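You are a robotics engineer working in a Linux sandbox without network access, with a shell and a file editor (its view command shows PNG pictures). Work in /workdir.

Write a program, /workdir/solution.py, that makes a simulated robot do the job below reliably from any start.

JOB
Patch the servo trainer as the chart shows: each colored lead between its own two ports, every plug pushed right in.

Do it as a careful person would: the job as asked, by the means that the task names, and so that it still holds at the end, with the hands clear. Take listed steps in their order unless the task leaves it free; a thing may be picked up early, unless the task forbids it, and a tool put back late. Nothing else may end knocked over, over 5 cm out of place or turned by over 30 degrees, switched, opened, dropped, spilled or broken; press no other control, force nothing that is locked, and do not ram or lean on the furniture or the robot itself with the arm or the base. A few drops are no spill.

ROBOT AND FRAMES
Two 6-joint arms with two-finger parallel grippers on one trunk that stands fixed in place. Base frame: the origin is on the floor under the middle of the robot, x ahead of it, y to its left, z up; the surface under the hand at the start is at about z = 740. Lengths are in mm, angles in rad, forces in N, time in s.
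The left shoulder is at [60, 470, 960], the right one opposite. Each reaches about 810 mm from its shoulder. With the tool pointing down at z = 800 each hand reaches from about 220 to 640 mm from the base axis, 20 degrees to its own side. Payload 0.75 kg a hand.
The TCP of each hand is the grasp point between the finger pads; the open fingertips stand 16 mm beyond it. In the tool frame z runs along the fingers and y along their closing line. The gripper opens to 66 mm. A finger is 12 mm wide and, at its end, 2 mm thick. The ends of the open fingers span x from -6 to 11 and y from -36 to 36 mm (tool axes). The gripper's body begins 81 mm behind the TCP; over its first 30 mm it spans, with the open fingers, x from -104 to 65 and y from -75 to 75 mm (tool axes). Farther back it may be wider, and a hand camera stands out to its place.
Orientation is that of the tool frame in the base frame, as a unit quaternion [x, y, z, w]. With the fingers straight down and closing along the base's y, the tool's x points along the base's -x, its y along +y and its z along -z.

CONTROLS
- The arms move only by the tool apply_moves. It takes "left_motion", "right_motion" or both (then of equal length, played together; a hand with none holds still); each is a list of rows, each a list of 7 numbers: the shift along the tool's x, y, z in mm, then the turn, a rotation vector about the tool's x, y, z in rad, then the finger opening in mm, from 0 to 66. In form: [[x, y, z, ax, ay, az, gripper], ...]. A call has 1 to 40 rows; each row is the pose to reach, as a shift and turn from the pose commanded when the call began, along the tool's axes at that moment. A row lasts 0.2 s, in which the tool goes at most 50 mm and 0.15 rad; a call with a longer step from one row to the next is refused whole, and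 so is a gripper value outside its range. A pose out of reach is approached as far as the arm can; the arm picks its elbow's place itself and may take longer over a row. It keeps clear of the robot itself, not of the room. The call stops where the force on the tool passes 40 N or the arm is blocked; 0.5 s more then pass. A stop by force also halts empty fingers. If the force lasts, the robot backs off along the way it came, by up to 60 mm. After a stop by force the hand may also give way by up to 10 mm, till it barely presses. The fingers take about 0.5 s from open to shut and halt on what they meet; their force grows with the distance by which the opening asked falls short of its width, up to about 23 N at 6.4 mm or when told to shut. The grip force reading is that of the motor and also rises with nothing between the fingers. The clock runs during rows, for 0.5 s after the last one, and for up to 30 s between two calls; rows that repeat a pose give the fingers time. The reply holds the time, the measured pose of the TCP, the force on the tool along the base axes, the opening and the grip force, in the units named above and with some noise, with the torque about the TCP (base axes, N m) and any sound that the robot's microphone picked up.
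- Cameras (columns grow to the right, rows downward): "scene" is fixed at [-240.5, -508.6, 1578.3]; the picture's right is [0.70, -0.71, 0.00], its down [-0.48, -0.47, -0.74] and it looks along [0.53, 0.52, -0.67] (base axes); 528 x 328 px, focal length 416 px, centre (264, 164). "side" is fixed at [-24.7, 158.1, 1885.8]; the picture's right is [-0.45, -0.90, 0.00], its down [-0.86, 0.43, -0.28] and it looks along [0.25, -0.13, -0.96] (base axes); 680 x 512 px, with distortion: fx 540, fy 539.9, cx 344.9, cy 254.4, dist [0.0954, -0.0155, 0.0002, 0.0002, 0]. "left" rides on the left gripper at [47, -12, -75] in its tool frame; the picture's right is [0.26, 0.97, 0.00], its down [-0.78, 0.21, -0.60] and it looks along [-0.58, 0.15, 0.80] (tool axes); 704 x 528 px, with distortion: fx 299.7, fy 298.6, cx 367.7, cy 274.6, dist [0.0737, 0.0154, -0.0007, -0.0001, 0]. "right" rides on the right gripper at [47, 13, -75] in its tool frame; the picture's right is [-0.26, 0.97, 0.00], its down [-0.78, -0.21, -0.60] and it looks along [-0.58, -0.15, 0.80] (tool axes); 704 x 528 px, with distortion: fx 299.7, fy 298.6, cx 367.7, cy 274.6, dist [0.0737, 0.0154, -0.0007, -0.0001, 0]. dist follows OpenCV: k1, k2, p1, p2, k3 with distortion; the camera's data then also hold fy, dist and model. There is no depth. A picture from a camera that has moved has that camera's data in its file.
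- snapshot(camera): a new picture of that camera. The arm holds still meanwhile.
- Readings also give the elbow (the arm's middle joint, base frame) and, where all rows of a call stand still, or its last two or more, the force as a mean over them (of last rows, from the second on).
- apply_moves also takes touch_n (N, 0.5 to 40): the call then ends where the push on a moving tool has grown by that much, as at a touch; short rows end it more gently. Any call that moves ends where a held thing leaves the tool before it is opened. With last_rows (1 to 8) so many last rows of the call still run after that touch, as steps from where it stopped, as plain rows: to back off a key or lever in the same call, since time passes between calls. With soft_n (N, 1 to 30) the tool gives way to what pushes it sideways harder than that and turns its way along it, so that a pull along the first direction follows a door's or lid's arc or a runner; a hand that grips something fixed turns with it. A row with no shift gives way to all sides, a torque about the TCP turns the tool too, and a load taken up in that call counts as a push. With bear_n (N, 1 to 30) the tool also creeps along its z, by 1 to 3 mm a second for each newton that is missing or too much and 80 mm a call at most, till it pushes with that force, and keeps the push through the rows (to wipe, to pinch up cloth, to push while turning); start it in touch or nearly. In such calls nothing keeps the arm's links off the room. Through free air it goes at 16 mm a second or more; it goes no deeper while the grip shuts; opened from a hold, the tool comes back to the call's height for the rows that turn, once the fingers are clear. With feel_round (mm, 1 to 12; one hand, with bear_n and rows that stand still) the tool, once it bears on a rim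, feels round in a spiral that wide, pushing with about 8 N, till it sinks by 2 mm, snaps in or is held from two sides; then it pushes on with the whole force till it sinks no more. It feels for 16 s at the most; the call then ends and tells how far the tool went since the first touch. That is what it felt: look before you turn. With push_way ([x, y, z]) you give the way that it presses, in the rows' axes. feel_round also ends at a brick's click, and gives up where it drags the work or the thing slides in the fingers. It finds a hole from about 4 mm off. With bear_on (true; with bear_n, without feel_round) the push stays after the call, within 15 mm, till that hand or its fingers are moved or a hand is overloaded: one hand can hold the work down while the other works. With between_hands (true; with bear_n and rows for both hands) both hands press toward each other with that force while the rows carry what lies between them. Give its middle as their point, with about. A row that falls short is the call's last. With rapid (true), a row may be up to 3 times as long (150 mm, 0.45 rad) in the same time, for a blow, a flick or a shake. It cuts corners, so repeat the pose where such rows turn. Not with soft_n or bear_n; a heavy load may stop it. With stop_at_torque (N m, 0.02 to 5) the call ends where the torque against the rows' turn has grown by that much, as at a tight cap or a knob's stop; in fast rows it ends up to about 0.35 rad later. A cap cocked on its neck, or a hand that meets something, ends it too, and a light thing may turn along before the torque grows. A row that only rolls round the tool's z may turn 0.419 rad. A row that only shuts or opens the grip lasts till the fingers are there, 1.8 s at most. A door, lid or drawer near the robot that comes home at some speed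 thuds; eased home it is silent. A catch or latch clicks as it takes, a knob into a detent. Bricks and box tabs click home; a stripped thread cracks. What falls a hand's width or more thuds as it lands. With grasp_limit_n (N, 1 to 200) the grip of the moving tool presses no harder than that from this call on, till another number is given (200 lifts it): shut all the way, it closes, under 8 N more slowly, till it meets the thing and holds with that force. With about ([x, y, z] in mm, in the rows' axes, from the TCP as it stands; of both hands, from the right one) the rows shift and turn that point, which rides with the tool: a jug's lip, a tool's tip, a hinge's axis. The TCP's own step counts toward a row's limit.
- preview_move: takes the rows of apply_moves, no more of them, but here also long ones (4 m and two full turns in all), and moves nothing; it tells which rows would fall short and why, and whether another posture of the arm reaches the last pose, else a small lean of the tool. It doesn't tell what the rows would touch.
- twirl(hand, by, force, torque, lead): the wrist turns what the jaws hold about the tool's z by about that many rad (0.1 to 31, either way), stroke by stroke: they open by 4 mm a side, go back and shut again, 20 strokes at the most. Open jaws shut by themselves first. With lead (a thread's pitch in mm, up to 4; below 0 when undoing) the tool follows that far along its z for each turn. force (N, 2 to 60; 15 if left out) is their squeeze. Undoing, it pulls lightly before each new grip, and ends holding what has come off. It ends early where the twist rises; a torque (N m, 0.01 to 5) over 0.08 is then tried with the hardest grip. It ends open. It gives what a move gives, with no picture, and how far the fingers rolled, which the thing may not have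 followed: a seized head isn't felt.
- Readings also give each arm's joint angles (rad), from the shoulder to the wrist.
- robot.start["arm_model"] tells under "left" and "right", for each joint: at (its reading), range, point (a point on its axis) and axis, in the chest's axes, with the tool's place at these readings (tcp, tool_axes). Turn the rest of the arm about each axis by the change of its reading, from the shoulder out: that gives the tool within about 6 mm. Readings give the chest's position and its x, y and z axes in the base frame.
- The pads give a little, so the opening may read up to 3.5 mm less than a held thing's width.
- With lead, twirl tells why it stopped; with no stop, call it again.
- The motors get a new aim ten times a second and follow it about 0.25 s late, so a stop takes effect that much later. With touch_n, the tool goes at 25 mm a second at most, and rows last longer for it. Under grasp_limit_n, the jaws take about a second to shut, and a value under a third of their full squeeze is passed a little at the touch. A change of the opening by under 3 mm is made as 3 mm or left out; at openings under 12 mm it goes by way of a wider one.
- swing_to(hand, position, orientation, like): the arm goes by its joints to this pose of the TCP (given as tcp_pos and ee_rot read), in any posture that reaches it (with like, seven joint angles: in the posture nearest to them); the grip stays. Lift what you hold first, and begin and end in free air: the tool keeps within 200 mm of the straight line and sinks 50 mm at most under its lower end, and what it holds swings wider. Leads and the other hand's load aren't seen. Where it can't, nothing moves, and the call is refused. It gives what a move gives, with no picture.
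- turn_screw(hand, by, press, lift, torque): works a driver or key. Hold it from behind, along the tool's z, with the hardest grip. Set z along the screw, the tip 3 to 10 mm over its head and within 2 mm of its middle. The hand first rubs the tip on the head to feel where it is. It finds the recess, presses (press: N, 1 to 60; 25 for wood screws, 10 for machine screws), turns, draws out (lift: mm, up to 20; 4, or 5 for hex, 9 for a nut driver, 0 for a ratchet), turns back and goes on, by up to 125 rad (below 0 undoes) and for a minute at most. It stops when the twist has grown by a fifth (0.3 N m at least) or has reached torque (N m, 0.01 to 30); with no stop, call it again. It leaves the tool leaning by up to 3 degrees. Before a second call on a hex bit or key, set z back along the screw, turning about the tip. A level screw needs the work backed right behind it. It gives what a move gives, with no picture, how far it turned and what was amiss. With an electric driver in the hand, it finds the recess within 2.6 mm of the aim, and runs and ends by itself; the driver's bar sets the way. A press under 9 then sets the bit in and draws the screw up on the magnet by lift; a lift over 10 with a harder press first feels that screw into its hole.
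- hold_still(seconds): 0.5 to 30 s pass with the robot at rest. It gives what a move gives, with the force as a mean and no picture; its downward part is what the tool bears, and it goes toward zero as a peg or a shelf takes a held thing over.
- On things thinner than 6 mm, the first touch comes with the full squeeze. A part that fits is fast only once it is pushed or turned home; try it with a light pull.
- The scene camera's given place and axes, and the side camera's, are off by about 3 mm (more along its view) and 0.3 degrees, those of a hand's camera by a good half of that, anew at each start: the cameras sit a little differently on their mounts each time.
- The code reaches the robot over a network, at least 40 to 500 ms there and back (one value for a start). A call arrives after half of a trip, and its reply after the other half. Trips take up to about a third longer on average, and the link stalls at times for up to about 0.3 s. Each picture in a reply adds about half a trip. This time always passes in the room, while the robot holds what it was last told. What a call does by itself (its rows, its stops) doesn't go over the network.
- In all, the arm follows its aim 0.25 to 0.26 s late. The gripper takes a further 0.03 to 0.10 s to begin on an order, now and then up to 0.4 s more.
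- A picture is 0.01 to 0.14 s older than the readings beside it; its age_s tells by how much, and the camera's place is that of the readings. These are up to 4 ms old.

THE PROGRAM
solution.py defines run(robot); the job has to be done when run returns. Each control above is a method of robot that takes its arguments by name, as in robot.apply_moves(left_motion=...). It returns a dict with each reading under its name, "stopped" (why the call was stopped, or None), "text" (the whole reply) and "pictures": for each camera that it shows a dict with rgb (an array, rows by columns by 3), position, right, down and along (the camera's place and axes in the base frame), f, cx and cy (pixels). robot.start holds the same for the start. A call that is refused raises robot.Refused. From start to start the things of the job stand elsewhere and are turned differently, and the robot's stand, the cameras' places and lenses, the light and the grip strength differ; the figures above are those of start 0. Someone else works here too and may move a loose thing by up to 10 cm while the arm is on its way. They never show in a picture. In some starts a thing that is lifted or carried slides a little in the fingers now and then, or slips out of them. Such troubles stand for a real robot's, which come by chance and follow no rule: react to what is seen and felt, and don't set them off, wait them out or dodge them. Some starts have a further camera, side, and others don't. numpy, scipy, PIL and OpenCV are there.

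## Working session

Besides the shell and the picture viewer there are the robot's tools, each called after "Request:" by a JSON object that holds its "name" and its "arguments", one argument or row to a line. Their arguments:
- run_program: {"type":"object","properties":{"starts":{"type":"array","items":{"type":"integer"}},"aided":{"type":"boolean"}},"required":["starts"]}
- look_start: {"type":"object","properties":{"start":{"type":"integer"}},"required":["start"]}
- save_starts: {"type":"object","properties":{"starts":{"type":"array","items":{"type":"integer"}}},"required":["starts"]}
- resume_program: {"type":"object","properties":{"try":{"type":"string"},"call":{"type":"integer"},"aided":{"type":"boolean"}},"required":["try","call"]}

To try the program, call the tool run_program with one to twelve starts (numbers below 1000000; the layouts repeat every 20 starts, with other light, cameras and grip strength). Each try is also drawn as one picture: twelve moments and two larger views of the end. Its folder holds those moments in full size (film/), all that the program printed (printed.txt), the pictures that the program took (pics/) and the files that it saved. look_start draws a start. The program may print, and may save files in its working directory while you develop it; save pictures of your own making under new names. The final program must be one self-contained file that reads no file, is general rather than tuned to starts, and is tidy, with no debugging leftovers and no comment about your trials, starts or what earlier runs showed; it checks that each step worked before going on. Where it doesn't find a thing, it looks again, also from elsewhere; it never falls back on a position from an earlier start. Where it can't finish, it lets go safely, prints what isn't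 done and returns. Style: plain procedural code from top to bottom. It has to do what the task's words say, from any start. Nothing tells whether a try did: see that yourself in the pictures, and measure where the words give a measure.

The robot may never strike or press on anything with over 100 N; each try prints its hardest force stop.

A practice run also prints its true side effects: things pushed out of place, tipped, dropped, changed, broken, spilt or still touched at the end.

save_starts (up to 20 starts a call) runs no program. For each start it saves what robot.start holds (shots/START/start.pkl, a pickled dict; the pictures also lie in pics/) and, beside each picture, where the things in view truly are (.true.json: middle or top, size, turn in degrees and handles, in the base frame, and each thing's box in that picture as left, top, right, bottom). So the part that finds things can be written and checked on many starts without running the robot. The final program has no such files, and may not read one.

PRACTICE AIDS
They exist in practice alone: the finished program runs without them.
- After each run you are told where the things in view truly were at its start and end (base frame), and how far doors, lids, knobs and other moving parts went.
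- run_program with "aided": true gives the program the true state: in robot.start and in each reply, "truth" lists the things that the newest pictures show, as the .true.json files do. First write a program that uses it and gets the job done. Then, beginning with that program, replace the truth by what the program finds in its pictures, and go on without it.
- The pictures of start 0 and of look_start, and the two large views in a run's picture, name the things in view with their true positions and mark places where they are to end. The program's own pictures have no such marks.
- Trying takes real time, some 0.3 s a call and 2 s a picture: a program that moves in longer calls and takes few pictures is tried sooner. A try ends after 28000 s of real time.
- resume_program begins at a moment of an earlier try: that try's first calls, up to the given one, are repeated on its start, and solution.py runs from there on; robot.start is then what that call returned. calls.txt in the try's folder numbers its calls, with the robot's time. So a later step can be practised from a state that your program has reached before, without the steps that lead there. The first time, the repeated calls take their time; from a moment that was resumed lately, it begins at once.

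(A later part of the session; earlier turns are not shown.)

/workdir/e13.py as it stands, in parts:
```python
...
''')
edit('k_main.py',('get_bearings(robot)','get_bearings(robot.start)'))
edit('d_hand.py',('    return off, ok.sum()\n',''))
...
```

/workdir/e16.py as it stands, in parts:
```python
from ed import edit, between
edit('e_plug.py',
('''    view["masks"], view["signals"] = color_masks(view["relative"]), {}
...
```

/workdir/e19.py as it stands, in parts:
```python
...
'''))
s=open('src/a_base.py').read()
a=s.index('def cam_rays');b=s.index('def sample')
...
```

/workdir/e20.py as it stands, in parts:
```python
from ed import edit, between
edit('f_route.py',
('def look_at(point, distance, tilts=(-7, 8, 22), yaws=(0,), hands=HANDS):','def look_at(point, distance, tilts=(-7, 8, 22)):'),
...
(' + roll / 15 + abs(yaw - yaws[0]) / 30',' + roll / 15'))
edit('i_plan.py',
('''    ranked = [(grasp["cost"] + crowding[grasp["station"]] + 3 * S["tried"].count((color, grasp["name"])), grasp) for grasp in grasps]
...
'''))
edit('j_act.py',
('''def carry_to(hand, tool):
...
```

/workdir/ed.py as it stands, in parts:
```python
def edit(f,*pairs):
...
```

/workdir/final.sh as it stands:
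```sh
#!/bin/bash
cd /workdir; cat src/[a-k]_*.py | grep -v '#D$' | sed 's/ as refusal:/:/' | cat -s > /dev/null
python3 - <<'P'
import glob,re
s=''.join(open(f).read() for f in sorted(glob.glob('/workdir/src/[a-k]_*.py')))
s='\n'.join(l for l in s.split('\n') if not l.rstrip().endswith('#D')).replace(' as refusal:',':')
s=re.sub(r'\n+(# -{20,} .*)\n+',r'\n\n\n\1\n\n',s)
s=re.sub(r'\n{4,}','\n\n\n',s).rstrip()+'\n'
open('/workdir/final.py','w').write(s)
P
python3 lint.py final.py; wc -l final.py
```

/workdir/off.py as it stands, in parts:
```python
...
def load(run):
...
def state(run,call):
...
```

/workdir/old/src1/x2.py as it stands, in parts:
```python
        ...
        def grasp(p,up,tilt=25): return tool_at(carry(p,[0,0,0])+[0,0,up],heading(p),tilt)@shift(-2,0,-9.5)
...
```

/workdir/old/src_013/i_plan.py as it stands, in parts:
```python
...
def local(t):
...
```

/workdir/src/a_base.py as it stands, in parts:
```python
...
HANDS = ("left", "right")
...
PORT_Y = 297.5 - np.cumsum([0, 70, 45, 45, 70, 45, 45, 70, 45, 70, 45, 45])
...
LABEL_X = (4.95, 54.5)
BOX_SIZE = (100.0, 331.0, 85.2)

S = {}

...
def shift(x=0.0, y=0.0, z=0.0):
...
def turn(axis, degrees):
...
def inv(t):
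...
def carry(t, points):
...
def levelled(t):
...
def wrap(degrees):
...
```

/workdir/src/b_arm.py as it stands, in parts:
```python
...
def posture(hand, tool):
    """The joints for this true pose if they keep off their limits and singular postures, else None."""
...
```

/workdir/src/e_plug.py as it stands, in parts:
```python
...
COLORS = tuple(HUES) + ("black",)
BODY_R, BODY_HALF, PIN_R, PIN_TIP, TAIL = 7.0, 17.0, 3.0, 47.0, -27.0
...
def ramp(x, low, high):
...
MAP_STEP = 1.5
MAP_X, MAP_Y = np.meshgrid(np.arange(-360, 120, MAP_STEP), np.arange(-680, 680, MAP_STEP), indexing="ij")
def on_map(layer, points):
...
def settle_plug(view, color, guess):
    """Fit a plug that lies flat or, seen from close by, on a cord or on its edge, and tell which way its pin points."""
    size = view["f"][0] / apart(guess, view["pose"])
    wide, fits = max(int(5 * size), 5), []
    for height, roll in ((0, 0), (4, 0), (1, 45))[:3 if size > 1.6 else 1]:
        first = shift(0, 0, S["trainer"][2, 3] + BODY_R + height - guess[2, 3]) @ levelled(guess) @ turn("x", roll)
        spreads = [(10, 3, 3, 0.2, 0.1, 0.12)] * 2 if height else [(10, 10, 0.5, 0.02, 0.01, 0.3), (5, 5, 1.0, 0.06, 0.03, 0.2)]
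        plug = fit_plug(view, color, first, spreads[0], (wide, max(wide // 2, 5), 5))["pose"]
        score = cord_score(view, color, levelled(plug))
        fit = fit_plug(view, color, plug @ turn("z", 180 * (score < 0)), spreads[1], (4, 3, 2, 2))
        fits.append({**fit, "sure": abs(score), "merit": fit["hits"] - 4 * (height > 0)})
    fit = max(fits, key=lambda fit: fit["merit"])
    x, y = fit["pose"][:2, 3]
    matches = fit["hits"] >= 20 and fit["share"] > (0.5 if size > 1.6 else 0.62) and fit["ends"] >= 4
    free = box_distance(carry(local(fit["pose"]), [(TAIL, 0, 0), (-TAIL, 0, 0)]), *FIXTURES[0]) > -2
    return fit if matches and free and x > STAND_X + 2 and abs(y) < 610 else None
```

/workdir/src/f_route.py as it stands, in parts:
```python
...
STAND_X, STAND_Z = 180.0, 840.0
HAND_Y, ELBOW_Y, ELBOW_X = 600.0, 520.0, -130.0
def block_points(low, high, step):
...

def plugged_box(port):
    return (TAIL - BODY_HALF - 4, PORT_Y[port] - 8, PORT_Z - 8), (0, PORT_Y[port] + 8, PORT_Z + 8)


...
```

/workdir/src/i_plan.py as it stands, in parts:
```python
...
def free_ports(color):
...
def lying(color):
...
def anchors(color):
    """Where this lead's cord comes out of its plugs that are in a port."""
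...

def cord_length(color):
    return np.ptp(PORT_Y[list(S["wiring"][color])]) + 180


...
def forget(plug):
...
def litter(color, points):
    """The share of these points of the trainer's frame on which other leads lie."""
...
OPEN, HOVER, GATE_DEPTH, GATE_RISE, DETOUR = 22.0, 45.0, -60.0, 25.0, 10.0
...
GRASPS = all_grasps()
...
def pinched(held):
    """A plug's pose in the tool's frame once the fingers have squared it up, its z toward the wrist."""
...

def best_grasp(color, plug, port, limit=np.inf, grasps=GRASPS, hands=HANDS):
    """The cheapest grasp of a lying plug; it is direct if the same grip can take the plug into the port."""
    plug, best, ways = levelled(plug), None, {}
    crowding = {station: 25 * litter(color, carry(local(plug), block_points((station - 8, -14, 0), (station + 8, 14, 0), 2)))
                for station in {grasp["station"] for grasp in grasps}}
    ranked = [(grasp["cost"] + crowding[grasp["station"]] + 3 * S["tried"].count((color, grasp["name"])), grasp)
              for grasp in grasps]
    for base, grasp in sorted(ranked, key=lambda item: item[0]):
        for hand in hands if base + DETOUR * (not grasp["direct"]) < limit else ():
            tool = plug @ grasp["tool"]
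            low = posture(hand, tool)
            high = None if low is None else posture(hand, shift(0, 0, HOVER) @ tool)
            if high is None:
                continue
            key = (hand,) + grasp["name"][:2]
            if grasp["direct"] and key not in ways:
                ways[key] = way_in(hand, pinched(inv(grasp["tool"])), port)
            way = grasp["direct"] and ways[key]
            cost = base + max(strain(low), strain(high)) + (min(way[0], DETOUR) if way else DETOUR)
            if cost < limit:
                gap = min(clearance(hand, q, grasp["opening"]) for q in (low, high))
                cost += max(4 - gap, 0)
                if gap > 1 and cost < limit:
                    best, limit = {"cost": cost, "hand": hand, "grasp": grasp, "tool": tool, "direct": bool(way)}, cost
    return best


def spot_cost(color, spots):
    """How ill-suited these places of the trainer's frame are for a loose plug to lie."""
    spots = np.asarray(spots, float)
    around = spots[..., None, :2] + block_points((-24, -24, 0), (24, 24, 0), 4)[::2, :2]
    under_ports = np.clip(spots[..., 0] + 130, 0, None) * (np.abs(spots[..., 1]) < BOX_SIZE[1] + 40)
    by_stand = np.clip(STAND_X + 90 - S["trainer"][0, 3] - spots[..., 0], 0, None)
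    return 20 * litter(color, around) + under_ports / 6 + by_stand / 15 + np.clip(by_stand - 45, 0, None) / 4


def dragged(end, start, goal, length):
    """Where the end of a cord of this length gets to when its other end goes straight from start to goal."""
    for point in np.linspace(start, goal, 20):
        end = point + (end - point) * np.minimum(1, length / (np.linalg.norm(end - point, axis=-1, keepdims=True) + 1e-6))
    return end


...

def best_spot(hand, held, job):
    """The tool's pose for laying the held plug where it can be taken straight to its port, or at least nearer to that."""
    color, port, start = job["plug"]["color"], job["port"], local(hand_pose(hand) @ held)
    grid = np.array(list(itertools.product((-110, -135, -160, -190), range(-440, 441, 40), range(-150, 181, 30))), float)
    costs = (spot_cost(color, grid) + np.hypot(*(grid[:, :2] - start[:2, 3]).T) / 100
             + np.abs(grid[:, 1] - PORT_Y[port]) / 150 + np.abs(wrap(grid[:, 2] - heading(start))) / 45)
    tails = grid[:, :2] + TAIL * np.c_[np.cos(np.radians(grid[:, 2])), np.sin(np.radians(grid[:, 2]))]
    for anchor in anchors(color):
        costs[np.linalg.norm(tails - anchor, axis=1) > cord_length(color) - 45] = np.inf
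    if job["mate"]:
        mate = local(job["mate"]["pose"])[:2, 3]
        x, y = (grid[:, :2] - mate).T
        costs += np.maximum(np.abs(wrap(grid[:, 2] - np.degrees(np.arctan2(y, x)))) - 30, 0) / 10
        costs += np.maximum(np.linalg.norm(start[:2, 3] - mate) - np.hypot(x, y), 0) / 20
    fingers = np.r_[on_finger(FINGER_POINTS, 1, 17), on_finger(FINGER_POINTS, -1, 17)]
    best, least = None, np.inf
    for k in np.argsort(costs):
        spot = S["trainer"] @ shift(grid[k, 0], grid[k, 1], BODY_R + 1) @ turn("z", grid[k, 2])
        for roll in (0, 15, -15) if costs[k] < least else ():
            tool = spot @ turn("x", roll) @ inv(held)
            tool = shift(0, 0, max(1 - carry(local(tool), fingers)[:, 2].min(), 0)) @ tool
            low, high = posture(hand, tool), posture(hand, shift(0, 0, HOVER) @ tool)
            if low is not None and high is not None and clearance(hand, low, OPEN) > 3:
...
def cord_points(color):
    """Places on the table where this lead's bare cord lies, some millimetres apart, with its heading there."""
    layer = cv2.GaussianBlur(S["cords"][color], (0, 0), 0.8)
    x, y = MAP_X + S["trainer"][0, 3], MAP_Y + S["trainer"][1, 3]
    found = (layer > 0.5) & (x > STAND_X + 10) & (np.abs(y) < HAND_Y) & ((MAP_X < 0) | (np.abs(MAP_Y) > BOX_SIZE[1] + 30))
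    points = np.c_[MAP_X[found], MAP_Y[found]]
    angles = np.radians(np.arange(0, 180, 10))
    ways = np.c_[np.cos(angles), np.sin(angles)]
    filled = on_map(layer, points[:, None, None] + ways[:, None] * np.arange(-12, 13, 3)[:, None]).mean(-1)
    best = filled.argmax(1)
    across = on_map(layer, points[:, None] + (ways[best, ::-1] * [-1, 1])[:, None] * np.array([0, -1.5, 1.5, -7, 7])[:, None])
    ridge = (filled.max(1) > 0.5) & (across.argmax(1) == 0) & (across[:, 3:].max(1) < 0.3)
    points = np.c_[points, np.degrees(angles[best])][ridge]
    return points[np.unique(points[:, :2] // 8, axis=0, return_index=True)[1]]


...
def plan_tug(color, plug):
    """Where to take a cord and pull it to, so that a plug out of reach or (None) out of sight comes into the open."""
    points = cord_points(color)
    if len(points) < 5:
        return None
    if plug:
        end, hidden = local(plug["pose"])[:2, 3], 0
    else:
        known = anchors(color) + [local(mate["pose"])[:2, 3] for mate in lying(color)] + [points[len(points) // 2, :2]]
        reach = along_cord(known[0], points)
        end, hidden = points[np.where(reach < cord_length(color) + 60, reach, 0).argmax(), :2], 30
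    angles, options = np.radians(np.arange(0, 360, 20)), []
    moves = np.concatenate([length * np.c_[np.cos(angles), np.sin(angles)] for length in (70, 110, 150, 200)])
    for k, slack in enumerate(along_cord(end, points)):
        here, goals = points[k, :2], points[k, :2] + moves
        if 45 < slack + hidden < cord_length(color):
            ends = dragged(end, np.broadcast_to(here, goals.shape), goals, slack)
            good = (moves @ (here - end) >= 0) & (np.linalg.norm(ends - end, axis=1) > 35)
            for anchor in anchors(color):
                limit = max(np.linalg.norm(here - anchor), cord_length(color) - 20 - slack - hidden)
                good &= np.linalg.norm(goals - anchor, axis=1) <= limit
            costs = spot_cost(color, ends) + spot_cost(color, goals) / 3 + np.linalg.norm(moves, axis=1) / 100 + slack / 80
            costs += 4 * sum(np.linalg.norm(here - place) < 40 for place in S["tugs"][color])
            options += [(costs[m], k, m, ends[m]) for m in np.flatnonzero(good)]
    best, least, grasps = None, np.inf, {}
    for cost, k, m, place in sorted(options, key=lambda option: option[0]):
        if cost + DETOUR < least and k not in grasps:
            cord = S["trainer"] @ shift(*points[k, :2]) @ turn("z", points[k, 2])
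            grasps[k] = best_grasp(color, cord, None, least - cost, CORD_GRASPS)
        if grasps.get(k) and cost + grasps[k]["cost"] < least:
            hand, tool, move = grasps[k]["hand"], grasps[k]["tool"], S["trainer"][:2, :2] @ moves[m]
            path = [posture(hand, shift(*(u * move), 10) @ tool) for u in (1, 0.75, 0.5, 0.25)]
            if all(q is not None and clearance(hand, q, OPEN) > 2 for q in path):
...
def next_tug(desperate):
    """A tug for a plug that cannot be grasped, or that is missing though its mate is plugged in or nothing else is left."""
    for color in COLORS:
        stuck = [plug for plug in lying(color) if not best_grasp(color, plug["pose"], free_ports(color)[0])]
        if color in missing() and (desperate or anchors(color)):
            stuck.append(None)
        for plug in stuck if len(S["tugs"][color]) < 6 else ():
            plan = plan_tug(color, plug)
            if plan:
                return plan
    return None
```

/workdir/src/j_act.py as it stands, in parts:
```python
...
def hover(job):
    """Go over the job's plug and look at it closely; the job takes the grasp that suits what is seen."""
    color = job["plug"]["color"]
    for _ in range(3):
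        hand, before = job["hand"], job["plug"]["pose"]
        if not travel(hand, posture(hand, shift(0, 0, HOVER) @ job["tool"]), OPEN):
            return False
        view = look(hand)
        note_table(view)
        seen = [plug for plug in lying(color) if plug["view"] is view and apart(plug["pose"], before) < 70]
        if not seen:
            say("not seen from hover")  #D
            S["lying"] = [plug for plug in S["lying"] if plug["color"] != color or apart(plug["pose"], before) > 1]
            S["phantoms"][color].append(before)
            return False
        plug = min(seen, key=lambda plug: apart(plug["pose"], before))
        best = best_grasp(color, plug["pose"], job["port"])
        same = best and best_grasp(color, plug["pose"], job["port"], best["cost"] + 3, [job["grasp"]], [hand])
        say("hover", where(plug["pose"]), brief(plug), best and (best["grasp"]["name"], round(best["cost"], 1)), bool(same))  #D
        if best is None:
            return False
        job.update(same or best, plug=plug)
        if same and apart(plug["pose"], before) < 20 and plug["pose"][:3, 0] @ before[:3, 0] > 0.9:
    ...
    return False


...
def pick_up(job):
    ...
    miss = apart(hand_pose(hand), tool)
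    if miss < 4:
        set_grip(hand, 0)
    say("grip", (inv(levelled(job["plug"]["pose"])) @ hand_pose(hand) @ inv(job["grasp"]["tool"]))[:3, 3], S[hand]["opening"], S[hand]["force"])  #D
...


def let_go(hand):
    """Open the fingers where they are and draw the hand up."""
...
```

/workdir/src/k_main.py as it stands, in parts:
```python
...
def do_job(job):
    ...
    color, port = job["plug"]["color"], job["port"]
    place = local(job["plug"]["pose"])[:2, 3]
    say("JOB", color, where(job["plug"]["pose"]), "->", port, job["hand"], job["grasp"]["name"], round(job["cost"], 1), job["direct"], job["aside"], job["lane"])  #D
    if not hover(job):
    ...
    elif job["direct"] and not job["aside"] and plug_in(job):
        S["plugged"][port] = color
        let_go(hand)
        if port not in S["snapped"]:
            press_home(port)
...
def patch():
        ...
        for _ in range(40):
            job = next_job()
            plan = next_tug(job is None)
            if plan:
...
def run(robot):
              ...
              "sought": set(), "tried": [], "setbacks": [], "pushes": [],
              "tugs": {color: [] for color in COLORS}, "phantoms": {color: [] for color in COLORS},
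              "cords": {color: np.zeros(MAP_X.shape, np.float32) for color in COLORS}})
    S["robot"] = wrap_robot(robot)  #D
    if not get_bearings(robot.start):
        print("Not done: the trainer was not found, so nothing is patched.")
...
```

```bash
cd /workdir; cat ed.py; cat > e21.py <<'P'
from ed import edit, between
def swap(file,a,b,new):
    s=open('src/'+file).read();i=s.index(a);j=s.index(b,i);open('src/'+file,'w').write(s[:i]+new+s[j:])
edit('a_base.py',('BOX_SIZE = (100.0, 331.0, 85.2)\n','BOX_SIZE = (100.0, 331.0, 85.2)\nTABLE_FRONT, TABLE_SIDE = -300.0, 625.0\n'))
edit('e_plug.py',('''    return fit if matches and free and x > STAND_X + 2 and abs(y) < 610 else None''',
'''    return fit if matches and free and x > near_limit() - 5 and abs(y) < TABLE_SIDE else None'''),
('''    x, y = fit["pose"][:2, 3]
    matches''','''    x, y = local(fit["pose"])[:2, 3]
    matches'''))
edit('f_route.py',('''def plugged_box(port):''','''def near_limit():
    """Where the open table ends toward the robot, at its edge or under the stand, in the trainer's frame."""
    return max(TABLE_FRONT, STAND_X + 7 - S["trainer"][0, 3])


def plugged_box(port):'''))
edit('i_plan.py',
('''def cord_length(color):
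    return np.ptp(PORT_Y[list(S["wiring"][color])]) + 180
''','''def place_of(plug):
    return local(plug["pose"])[:2, 3]


def lead_ends(color):
    return anchors(color) + [place_of(plug) for plug in lying(color)]


def cord_length(color):
    return np.ptp(PORT_Y[list(S["wiring"][color])]) + 180


def covered_by(color, port):
    """The unfinished leads on which this lead's cord comes to lie when it goes into a port."""
    reach, y, found = 100 + 0.2 * cord_length(color), PORT_Y[port], []
    for other in COLORS:
        ends = np.array(sorted(lead_ends(other), key=lambda end: end[1]))
        beneath = on_map(S["cords"][other], block_points((-reach, y - 10, 0), (-10, y + 10, 0), 2)).mean() > 2 / reach
        if len(ends) == 2:
            beneath = ends[0, 1] < y < ends[1, 1] and (beneath or np.interp(y, ends[:, 1], ends[:, 0]) > -reach)
        if beneath and other != color and free_ports(other):
            found.append(other)
    return found


def note_covers():
    """Forget the covering cords from under which a lead has come out."""
    for color in COLORS:
        ys = [y for _, y in lead_ends(color)]
        S["covers"][color] = [port for port in S["covers"][color]
                              if port in S["plugged"] and (len(ys) < 2 or min(ys) < PORT_Y[port] < max(ys))]


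def winding(color, start_y, goal_y):
    """From 0 to 1, how badly a plug's move would wind its cord round another that lies on it."""
    lines, start, goal = PORT_Y[S["covers"][color]], np.asarray(start_y)[..., None], np.asarray(goal_y)[..., None]
    return (ramp(np.abs(lines - goal), 35, 90) * ((lines - start) * (lines - goal) < 0)).max(-1, initial=0)
'''),
('def best_grasp(color, plug, port, limit=np.inf, grasps=GRASPS, hands=HANDS):','def best_grasp(color, plug, port, limit=np.inf, grasps=GRASPS, hands=HANDS, detour=DETOUR):'),
('if base + DETOUR * (not grasp["direct"]) < limit','if base + detour * (not grasp["direct"]) < limit'),
('(min(way[0], DETOUR) if way else DETOUR)','(min(way[0], DETOUR) if way else detour)'),
('''    by_stand = np.clip(STAND_X + 90 - S["trainer"][0, 3] - spots[..., 0], 0, None)
    return 20 * litter(color, around) + under_ports / 6 + by_stand / 15 + np.clip(by_stand - 45, 0, None) / 4
''','''    by_edge = np.clip(near_limit() + 83 - spots[..., 0], 0, None)
    return 20 * litter(color, around) + under_ports / 6 + by_edge / 15 + np.clip(by_edge - 45, 0, None) / 4
'''))
swap('i_plan.py','def dragged(','def best_spot(','''def trail(end, path, length, stiff=0.0):
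    """The places of a cord's end while its other end goes along a path: pulled when taut, pushed when within stiff."""
    places = []
    for point in np.concatenate([np.linspace(a, b, 20) for a, b in itertools.pairwise(np.broadcast_arrays(*path))]):
        span = np.linalg.norm(end - point, axis=-1, keepdims=True) + 1e-6
        end = point + (end - point) * np.clip(span, stiff, length) / span
        places.append(end)
    return np.array(places)


def mate_after(mate, path):
    """Where a loose plug ends when its mate is carried along a path, the risk that it falls, and how far it is pushed."""
    start, length = place_of(mate), cord_length(mate["color"]) + 25
    stiff = min(190, np.linalg.norm(start - path[0]))
    places, limp = trail(start, path, length, stiff), trail(start, path, length)
    risk = ramp(places[..., 0].min(0), min(near_limit() + 40, start[0] - 5), min(near_limit() - 10, start[0] - 30))
    return (places[-1] + limp[-1]) / 2, risk, np.linalg.norm(places - limp, axis=-1).max(0)


def shoving(mate, start, goals):
    """The cost of what laying a plug down at these places does to its loose mate; the lead follows a mate that falls."""
    _, risk, pushed = mate_after(mate, [start, goals])
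    return 40 * risk + np.minimum(pushed / 8, 20)


def best_lane(plug, mate, port):
    """How far from the face to carry a plug so that its loose mate ends in a good place: cost, lane, place."""
    options = []
    for lane in np.arange(GATE_DEPTH - PIN_TIP, near_limit() + 110, -50):
        end, risk, _ = mate_after(mate, [place_of(plug), (lane, PORT_Y[port]), (-30, PORT_Y[port])])
        moved = np.linalg.norm(end - place_of(mate)) > 15
        options.append((float(spot_cost(plug["color"], end)) * moved + 15 * risk - lane / 60 - 2, lane, end))
    return min(options, key=lambda option: option[0])


def harm(plug, port):
    """What filling this port now does to other plugs: it may shut them in, or lie on a cord that they must leave."""
    total = 0.0
    for other in S["lying"]:
        x, y = place_of(other) - [0, PORT_Y[port]]
        if other is not plug and abs(y) < 55:
            total += 50 if x > -90 else 4 if x > -150 else 0
    for color in covered_by(plug["color"], port):
        own = PORT_Y[list(S["wiring"][color])]
        outside = max(own.min() - PORT_Y[port], PORT_Y[port] - own.max())
        drawn_through = outside > 225 and not anchors(color)
        total += (8 if drawn_through else 30) * ramp(outside, 20, 90)
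    return total


def next_job():
    """The loose plug to take next with its port; aside is set if it only has to be moved out of the way."""
    jobs = []
    for plug in S["lying"]:
        color, (x, y) = plug["color"], place_of(plug)
        mate = next((other for other in lying(color) if other is not plug), None)
        for port in free_ports(color):
            job = {"plug": plug, "port": port, "lane": GATE_DEPTH - PIN_TIP, "mate": mate, "aside": False,
                   "detour": DETOUR, "harm": harm(plug, port)}
            cost = abs(y - PORT_Y[port]) / 150 - x / 60 + 4 * S["setbacks"].count(color) - 12 * (len(free_ports(color)) == 1)
            cost -= 6 * ramp(plug["pose"][0, 3], STAND_X + 80, STAND_X + 40)
            if x > -90 and abs(y) < BOX_SIZE[1] + 25:
                jobs.append((cost + 40, {**job, "aside": True, "harm": 0}))
            if mate:
                drag_cost, job["lane"], job["end"] = best_lane(plug, mate, port)
                twin = sum(S["wiring"][color]) - port
                cost += drag_cost + 12 * ((job["end"][1] - PORT_Y[port]) * (PORT_Y[twin] - PORT_Y[port]) < 0)
                job["detour"] += shoving(mate, (x, y), (-175, PORT_Y[port]))
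            jobs.append((cost + 60 * winding(color, y, PORT_Y[port]), job))
    best, least = None, np.inf
    for cost, job in sorted(jobs, key=lambda item: item[0] + item[1]["harm"]):
        plug = job["plug"]
        plan = best_grasp(plug["color"], plug["pose"], job["port"], least - cost, detour=job["detour"])
        total = plan and cost + plan["cost"] + job["harm"] * (1 if plan["direct"] else 0.3)
        if plan and total < least:
            best, least = {**job, **plan}, total
    return best


''')
edit('i_plan.py',
('''    if job["mate"]:
        mate = local(job["mate"]["pose"])[:2, 3]
        x, y = (grid[:, :2] - mate).T
        costs += np.maximum(np.abs(wrap(grid[:, 2] - np.degrees(np.arctan2(y, x)))) - 30, 0) / 10
        costs += np.maximum(np.linalg.norm(start[:2, 3] - mate) - np.hypot(x, y), 0) / 20
''','''    costs += 30 * winding(color, start[1, 3], grid[:, 1])
    if job["mate"]:
        x, y = (grid[:, :2] - place_of(job["mate"])).T
        costs += np.maximum(np.abs(wrap(grid[:, 2] - np.degrees(np.arctan2(y, x)))) - 30, 0) / 10
        costs += shoving(job["mate"], start[:2, 3], grid[:, :2])
'''),
('''    x, y = MAP_X + S["trainer"][0, 3], MAP_Y + S["trainer"][1, 3]
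    found = (layer > 0.5) & (x > STAND_X + 10) & (np.abs(y) < HAND_Y) & ((MAP_X < 0) | (np.abs(MAP_Y) > BOX_SIZE[1] + 30))
''','''    found = (layer > 0.5) & (MAP_X > near_limit() + 8) & (np.abs(MAP_Y) < TABLE_SIDE)
    found &= (MAP_X < 0) | (np.abs(MAP_Y) > BOX_SIZE[1] + 30)
'''),
('''        end, hidden = local(plug["pose"])[:2, 3], 0
''','''        end, hidden = place_of(plug), 0
'''),
('''        known = anchors(color) + [local(mate["pose"])[:2, 3] for mate in lying(color)] + [points[len(points) // 2, :2]]
''','''        known = lead_ends(color) + [points[len(points) // 2, :2]]
'''),
('''    """Where to take a cord and pull it to, so that a plug out of reach or (None) out of sight comes into the open."""
    points = cord_points(color)
''','''    """Where to take a cord and pull it to, so that a plug that is shut in or (None) out of sight comes into the open."""
    points, home = cord_points(color), PORT_Y[free_ports(color)[0]]
'''),
('''            ends = dragged(end, np.broadcast_to(here, goals.shape), goals, slack)
''','''            ends = trail(end, [here, goals], slack)[-1]
'''),
('''                good &= np.linalg.norm(goals - anchor, axis=1) <= limit
            costs = spot_cost(color, ends) + spot_cost(color, goals) / 3 + np.linalg.norm(moves, axis=1) / 100 + slack / 80
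''','''                good &= np.linalg.norm(goals - anchor, axis=1) <= limit
            costs = spot_cost(color, ends) + spot_cost(color, goals) / 3 + np.linalg.norm(moves, axis=1) / 100 + slack / 80
            for margin in np.sign(end[1] - home) * np.array([0, 25, 50]) if anchors(color) else ():
                costs += 20 * winding(color, here[1] + margin / 2, home) + 8 * winding(color, ends[:, 1] + margin, home)
'''),
('''    """A tug for a plug that cannot be grasped, or that is missing though its mate is plugged in or nothing else is left."""
    for color in COLORS:
        stuck = [plug for plug in lying(color) if not best_grasp(color, plug["pose"], free_ports(color)[0])]
''','''    """A tug for a plug that cannot be grasped, lies beyond a covering cord, or is missing when its turn has come."""
    for color in COLORS:
        stuck = [plug for plug in lying(color) if not best_grasp(color, plug["pose"], free_ports(color)[0])
                 or anchors(color) and winding(color, place_of(plug)[1], PORT_Y[free_ports(color)[0]]) > 0.5]
'''))
edit('j_act.py',
('''        best = best_grasp(color, plug["pose"], job["port"])
        same = best and best_grasp(color, plug["pose"], job["port"], best["cost"] + 3, [job["grasp"]], [hand])
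''','''        best = best_grasp(color, plug["pose"], job["port"], detour=job["detour"])
        same = best and best_grasp(color, plug["pose"], job["port"], best["cost"] + 3, [job["grasp"]], [hand], job["detour"])
'''),
('    if miss < 4:\n','    if miss < (5.5 if job["plug"]["color"] in S["setbacks"] else 4):\n'))
edit('k_main.py',
('''    place = local(job["plug"]["pose"])[:2, 3]
''','''    place = place_of(job["plug"])
'''),
('''        S["plugged"][port] = color
        let_go(hand)
''','''        for other in covered_by(color, port):
            S["covers"][other].append(port)
        S["plugged"][port] = color
        let_go(hand)
'''),
('''            job = next_job()
''','''            note_covers()
            say("covers", {c: v for c, v in S["covers"].items() if v and free_ports(c)})  #D
            job = next_job()
'''),
('''              "tugs": {color: [] for color in COLORS}, "phantoms": {color: [] for color in COLORS},
              "cords": {color: np.zeros(MAP_X.shape, np.float32) for color in COLORS}})
''','''              "cords": {color: np.zeros(MAP_X.shape, np.float32) for color in COLORS}})
    S.update({name: {color: [] for color in COLORS} for name in ("tugs", "phantoms", "covers")})
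'''))
P
python3 e21.py; ./final.sh
cat > sim.py <<'P'
exec(open('off.py').read())
def say(*a):pass
def draw(color,pts):
    m=np.zeros(MAP_X.shape,np.uint8);p=(np.array(pts)[:,::-1]-[MAP_Y[0,0],MAP_X[0,0]])/MAP_STEP
    cv2.polylines(m,[p.round().astype(np.int32)],False,1,3)
    for pl in lying(color):
        q=(carry(local(pl['pose']),[(-17,0,0),(17,0,0)])[:,1::-1]-[MAP_Y[0,0],MAP_X[0,0]])/MAP_STEP;cv2.polylines(m,[q.round().astype(np.int32)],False,1,9)
    S['cords'][color]=m.astype(np.float32)
def redraw(color):
    a=anchors(color);l=[place_of(p) for p in lying(color)];r=60+0.2*cord_length(color)
    if len(a)==2: draw(color,[a[0],(-r-15,a[0][1]),(-r-15,a[1][1]),a[1]])
    elif len(a)==1 and l: draw(color,[a[0],(-120,a[0][1]),l[0]])
    elif len(l)==2: draw(color,l)
def move(plug,to,frm):
    if np.linalg.norm(to-place_of(plug))>10:
        d=to-frm;plug['pose']=S['trainer']@shift(*to,7)@turn('z',np.degrees(np.arctan2(d[1],d[0])))
def sim(run):
    LOG,V=load(run);state(run,min(pickle.load(open(glob.glob(f'runs/{run}*/states.pkl')[0],'rb'))))
    S['covers']={c:[] for c in COLORS};S['tugs']={c:[] for c in COLORS};out=[];t=time.time()
    for n in range(30):
        note_covers();job=next_job();plan=next_tug(job is None)
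        if plan:
            c=plan['color'];S['tugs'][c].append(plan['point']);p=min(lying(c),key=lambda p:np.linalg.norm(place_of(p)-plan['end']))
            w=winding(c,place_of(p)[1],PORT_Y[free_ports(c)[0]])
            move(p,plan['end'],plan['point']+plan['move']);redraw(c);out.append(f"TUG-{c[:3]}"+'W'*int(w>.5));continue
        if not job:break
        p,c,port=job['plug'],job['plug']['color'],job['port'];a=place_of(p)
        if job['direct'] and not job['aside']:
            w=winding(c,a[1],PORT_Y[port]);cov=covered_by(c,port)
            for o in cov:S['covers'][o].append(port)
            risk=0
            if job['mate']:
                risk=mate_after(job['mate'],[a,(job['lane'],PORT_Y[port]),(-30,PORT_Y[port])])[1];move(job['mate'],job['end'],np.array([-100,PORT_Y[port]]))
            S['plugged'][port]=c;forget(p)
            out.append(f"{c[:3]}{port}"+(f"[h{job['harm']:.0f}]" if job['harm']>7 else '')+(f"WIND{w:.1f}" if w else '')+(f"R{risk:.1f}" if risk>.2 else ''))
        else:
            h=job['hand'];S[h]['q']=posture(h,shift(0,0,HOVER)@job['tool']);held=pinched(inv(job['tool'])@levelled(p['pose']))
            tool=best_spot(h,held,job)
            if tool is None: out.append('NOSPOT');S['tried'].append((c,job['grasp']['name']));continue
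            p['pose']=levelled(tool@held);b=place_of(p);S['tried'].append((c,job['grasp']['name']));risk=pushed=0
            if job['mate']:
                e,risk,pushed=mate_after(job['mate'],[a,b]);move(job['mate'],e,b)
            out.append(f"{'aside' if job['aside'] else 'lay'}-{c[:3]}({a[1]:.0f}>{b[1]:.0f})"+(f"R{risk:.1f}" if risk>.05 else '')+(f"P{pushed:.0f}" if pushed>30 else ''))
        redraw(c)
    print(int(run[9:])%20,' '.join(out),len(S['plugged']),f'{time.time()-t:.0f}s',flush=True)
RUNS=['027_start140','026_start121','027_start142','026_start123','026_start124','027_start145','027_start146','027_start147','027_start148','027_start149','026_start130','026_start131','027_start152','027_start153','026_start134','027_start155','027_start136','027_start157','026_start138','026_start139']
for r in RUNS[int(sys.argv[1])::2]: sim(r)
P
(OMP_NUM_THREADS=1 python3 sim.py 0 > o1.txt 2>&1 & OMP_NUM_THREADS=1 python3 sim.py 1 > o2.txt 2>&1; wait); cat o1.txt o2.txt | sort -n
```

```text
def edit(f,*pairs):
    f='/workdir/src/'+f;s=open(f).read()
    for a,b in pairs:
        assert s.count(a)==1,(f,a,s.count(a));s=s.replace(a,b)
    open(f,'w').write(s)
def between(f,a,b,new):
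    f='/workdir/src/'+f;s=open(f).read();i=s.index(a);j=s.index(b,i) if b else len(s);open(f,'w').write(s[:i]+new+s[j:])
unused globals []
long lines []
1990 final.py
0 blu6 blu7[h11] red1[h11] red0[h34] gre10[h19] gre5[h30] lay-yel(-192>40) yel3 yel4 ora11[h30] TUG-oraW ora2 bla8WIND1.0 bla9 12 8s
1 gre10[h8] gre5 blu6 blu7 lay-bla(191>-160) bla9 bla8 lay-ora(362>240) ora2 ora11[h8] red1 red0 lay-yel(-137>80) yel3 yel4 12 4s
2 gre5 gre10[h8] ora11[h8] ora2[h8] red0 red1 blu6 blu7 yel3 yel4 lay-bla(1>-200) bla9 bla8 12 2s
3 blu6 blu7 ora11[h8] gre10 gre5 ora2[h8] red1 red0 lay-bla(146>80) bla9 bla8 lay-yel(-92>120) yel3 yel4 12 4s
4 gre5 gre10[h8] blu6 lay-bla(90>-120) bla9 red1[h11] red0[h30] yel3 yel4 bla8[h11] blu7WIND0.2 ora11 TUG-oraW ora2 12 6s
5 blu6 blu7 gre5 ora2[h8] lay-red(342>320) red0 red1 yel3 gre10 ora11 yel4 bla9 bla8 12 4s
6 TUG-ora blu6 blu7 ora2[h12] red0 red1 ora11[h19] gre5 gre10[h8]WIND0.2 lay-yel(-173>80) yel3 yel4 lay-bla(148>-120) bla9 bla8 12 3s
7 bla8 gre5 lay-blu(-106>-40) blu6 blu7 ora11[h12] ora2 lay-yel(-205>-40) bla9[h8] gre10[h8] yel3 yel4 lay-red(308>280) red0 red1 12 5s
8 gre10[h8] gre5 blu6 blu7 ora11[h8] red1[h19] lay-yel(-182>40) yel4 lay-bla(169>-120) ora2WIND0.2 red0 yel3[h12] bla9 bla8 12 3s
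9 blu6 blu7 gre5 lay-gre(-243>-240) gre10[h8] ora11[h8] ora2[h8] red1[h8] lay-yel(-169>80) yel4 yel3[h8] lay-bla(106>-120) red0 bla9 bla8 12 4s
10 blu6 gre5 ora11[h8] ora2[h8] red1 red0 yel3 yel4 gre10[h30] TUG-bluW blu7 lay-bla(88>80) bla9 bla8 12 3s
11 blu6 blu7 red0 lay-bla(124>0) bla9 bla8 gre5 gre10[h8] red1[h11] ora11[h8] ora2WIND0.2 lay-yel(-120>120) yel3 yel4 12 3s
12 blu6 blu7 gre5 lay-bla(200>-80) bla9 bla8 red1[h11] lay-yel(-122>40) yel3 yel4 red0[h30] lay-ora(-306>-280) ora11 TUG-oraW ora2 gre10 12 10s
13 TUG-ora red0 blu6 blu7 lay-bla(52>-80) bla9 bla8 gre5 red1 gre10[h8] ora2 ora11[h8] yel3 yel4 12 5s
14 gre5 gre10[h8] yel3 yel4 blu6 blu7 ora11 ora2[h8] red1 red0 bla9 bla8 12 5s
15 blu6 blu7 ora11[h8] gre5 gre10[h8] ora2[h8] red0 red1[h8] lay-bla(114>-160) bla9 bla8 yel3 yel4 12 4s
16 TUG-gre gre5 gre10 blu6 blu7 ora11[h8] ora2[h12] red0 red1 lay-bla(128>-120) bla9 bla8 yel3 yel4 12 4s
17 blu6 blu7 gre10[h8] ora11[h8] lay-bla(59>-80) bla9 bla8 gre5 ora2[h11] red0 red1WIND0.2 lay-yel(-167>80) yel3 yel4 12 3s
18 blu6 blu7 red1[h11] gre5 yel3 yel4 red0[h30] lay-bla(79>40) bla8 aside-gre(-314>-280) ora11 TUG-oraW ora2 gre10 bla9 12 6s
19 gre5 blu7 blu6 ora11[h8] ora2[h8] gre10[h8] red1 red0 lay-yel(-165>80) yel3 yel4 lay-bla(136>80) bla9 bla8 12 3s
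```

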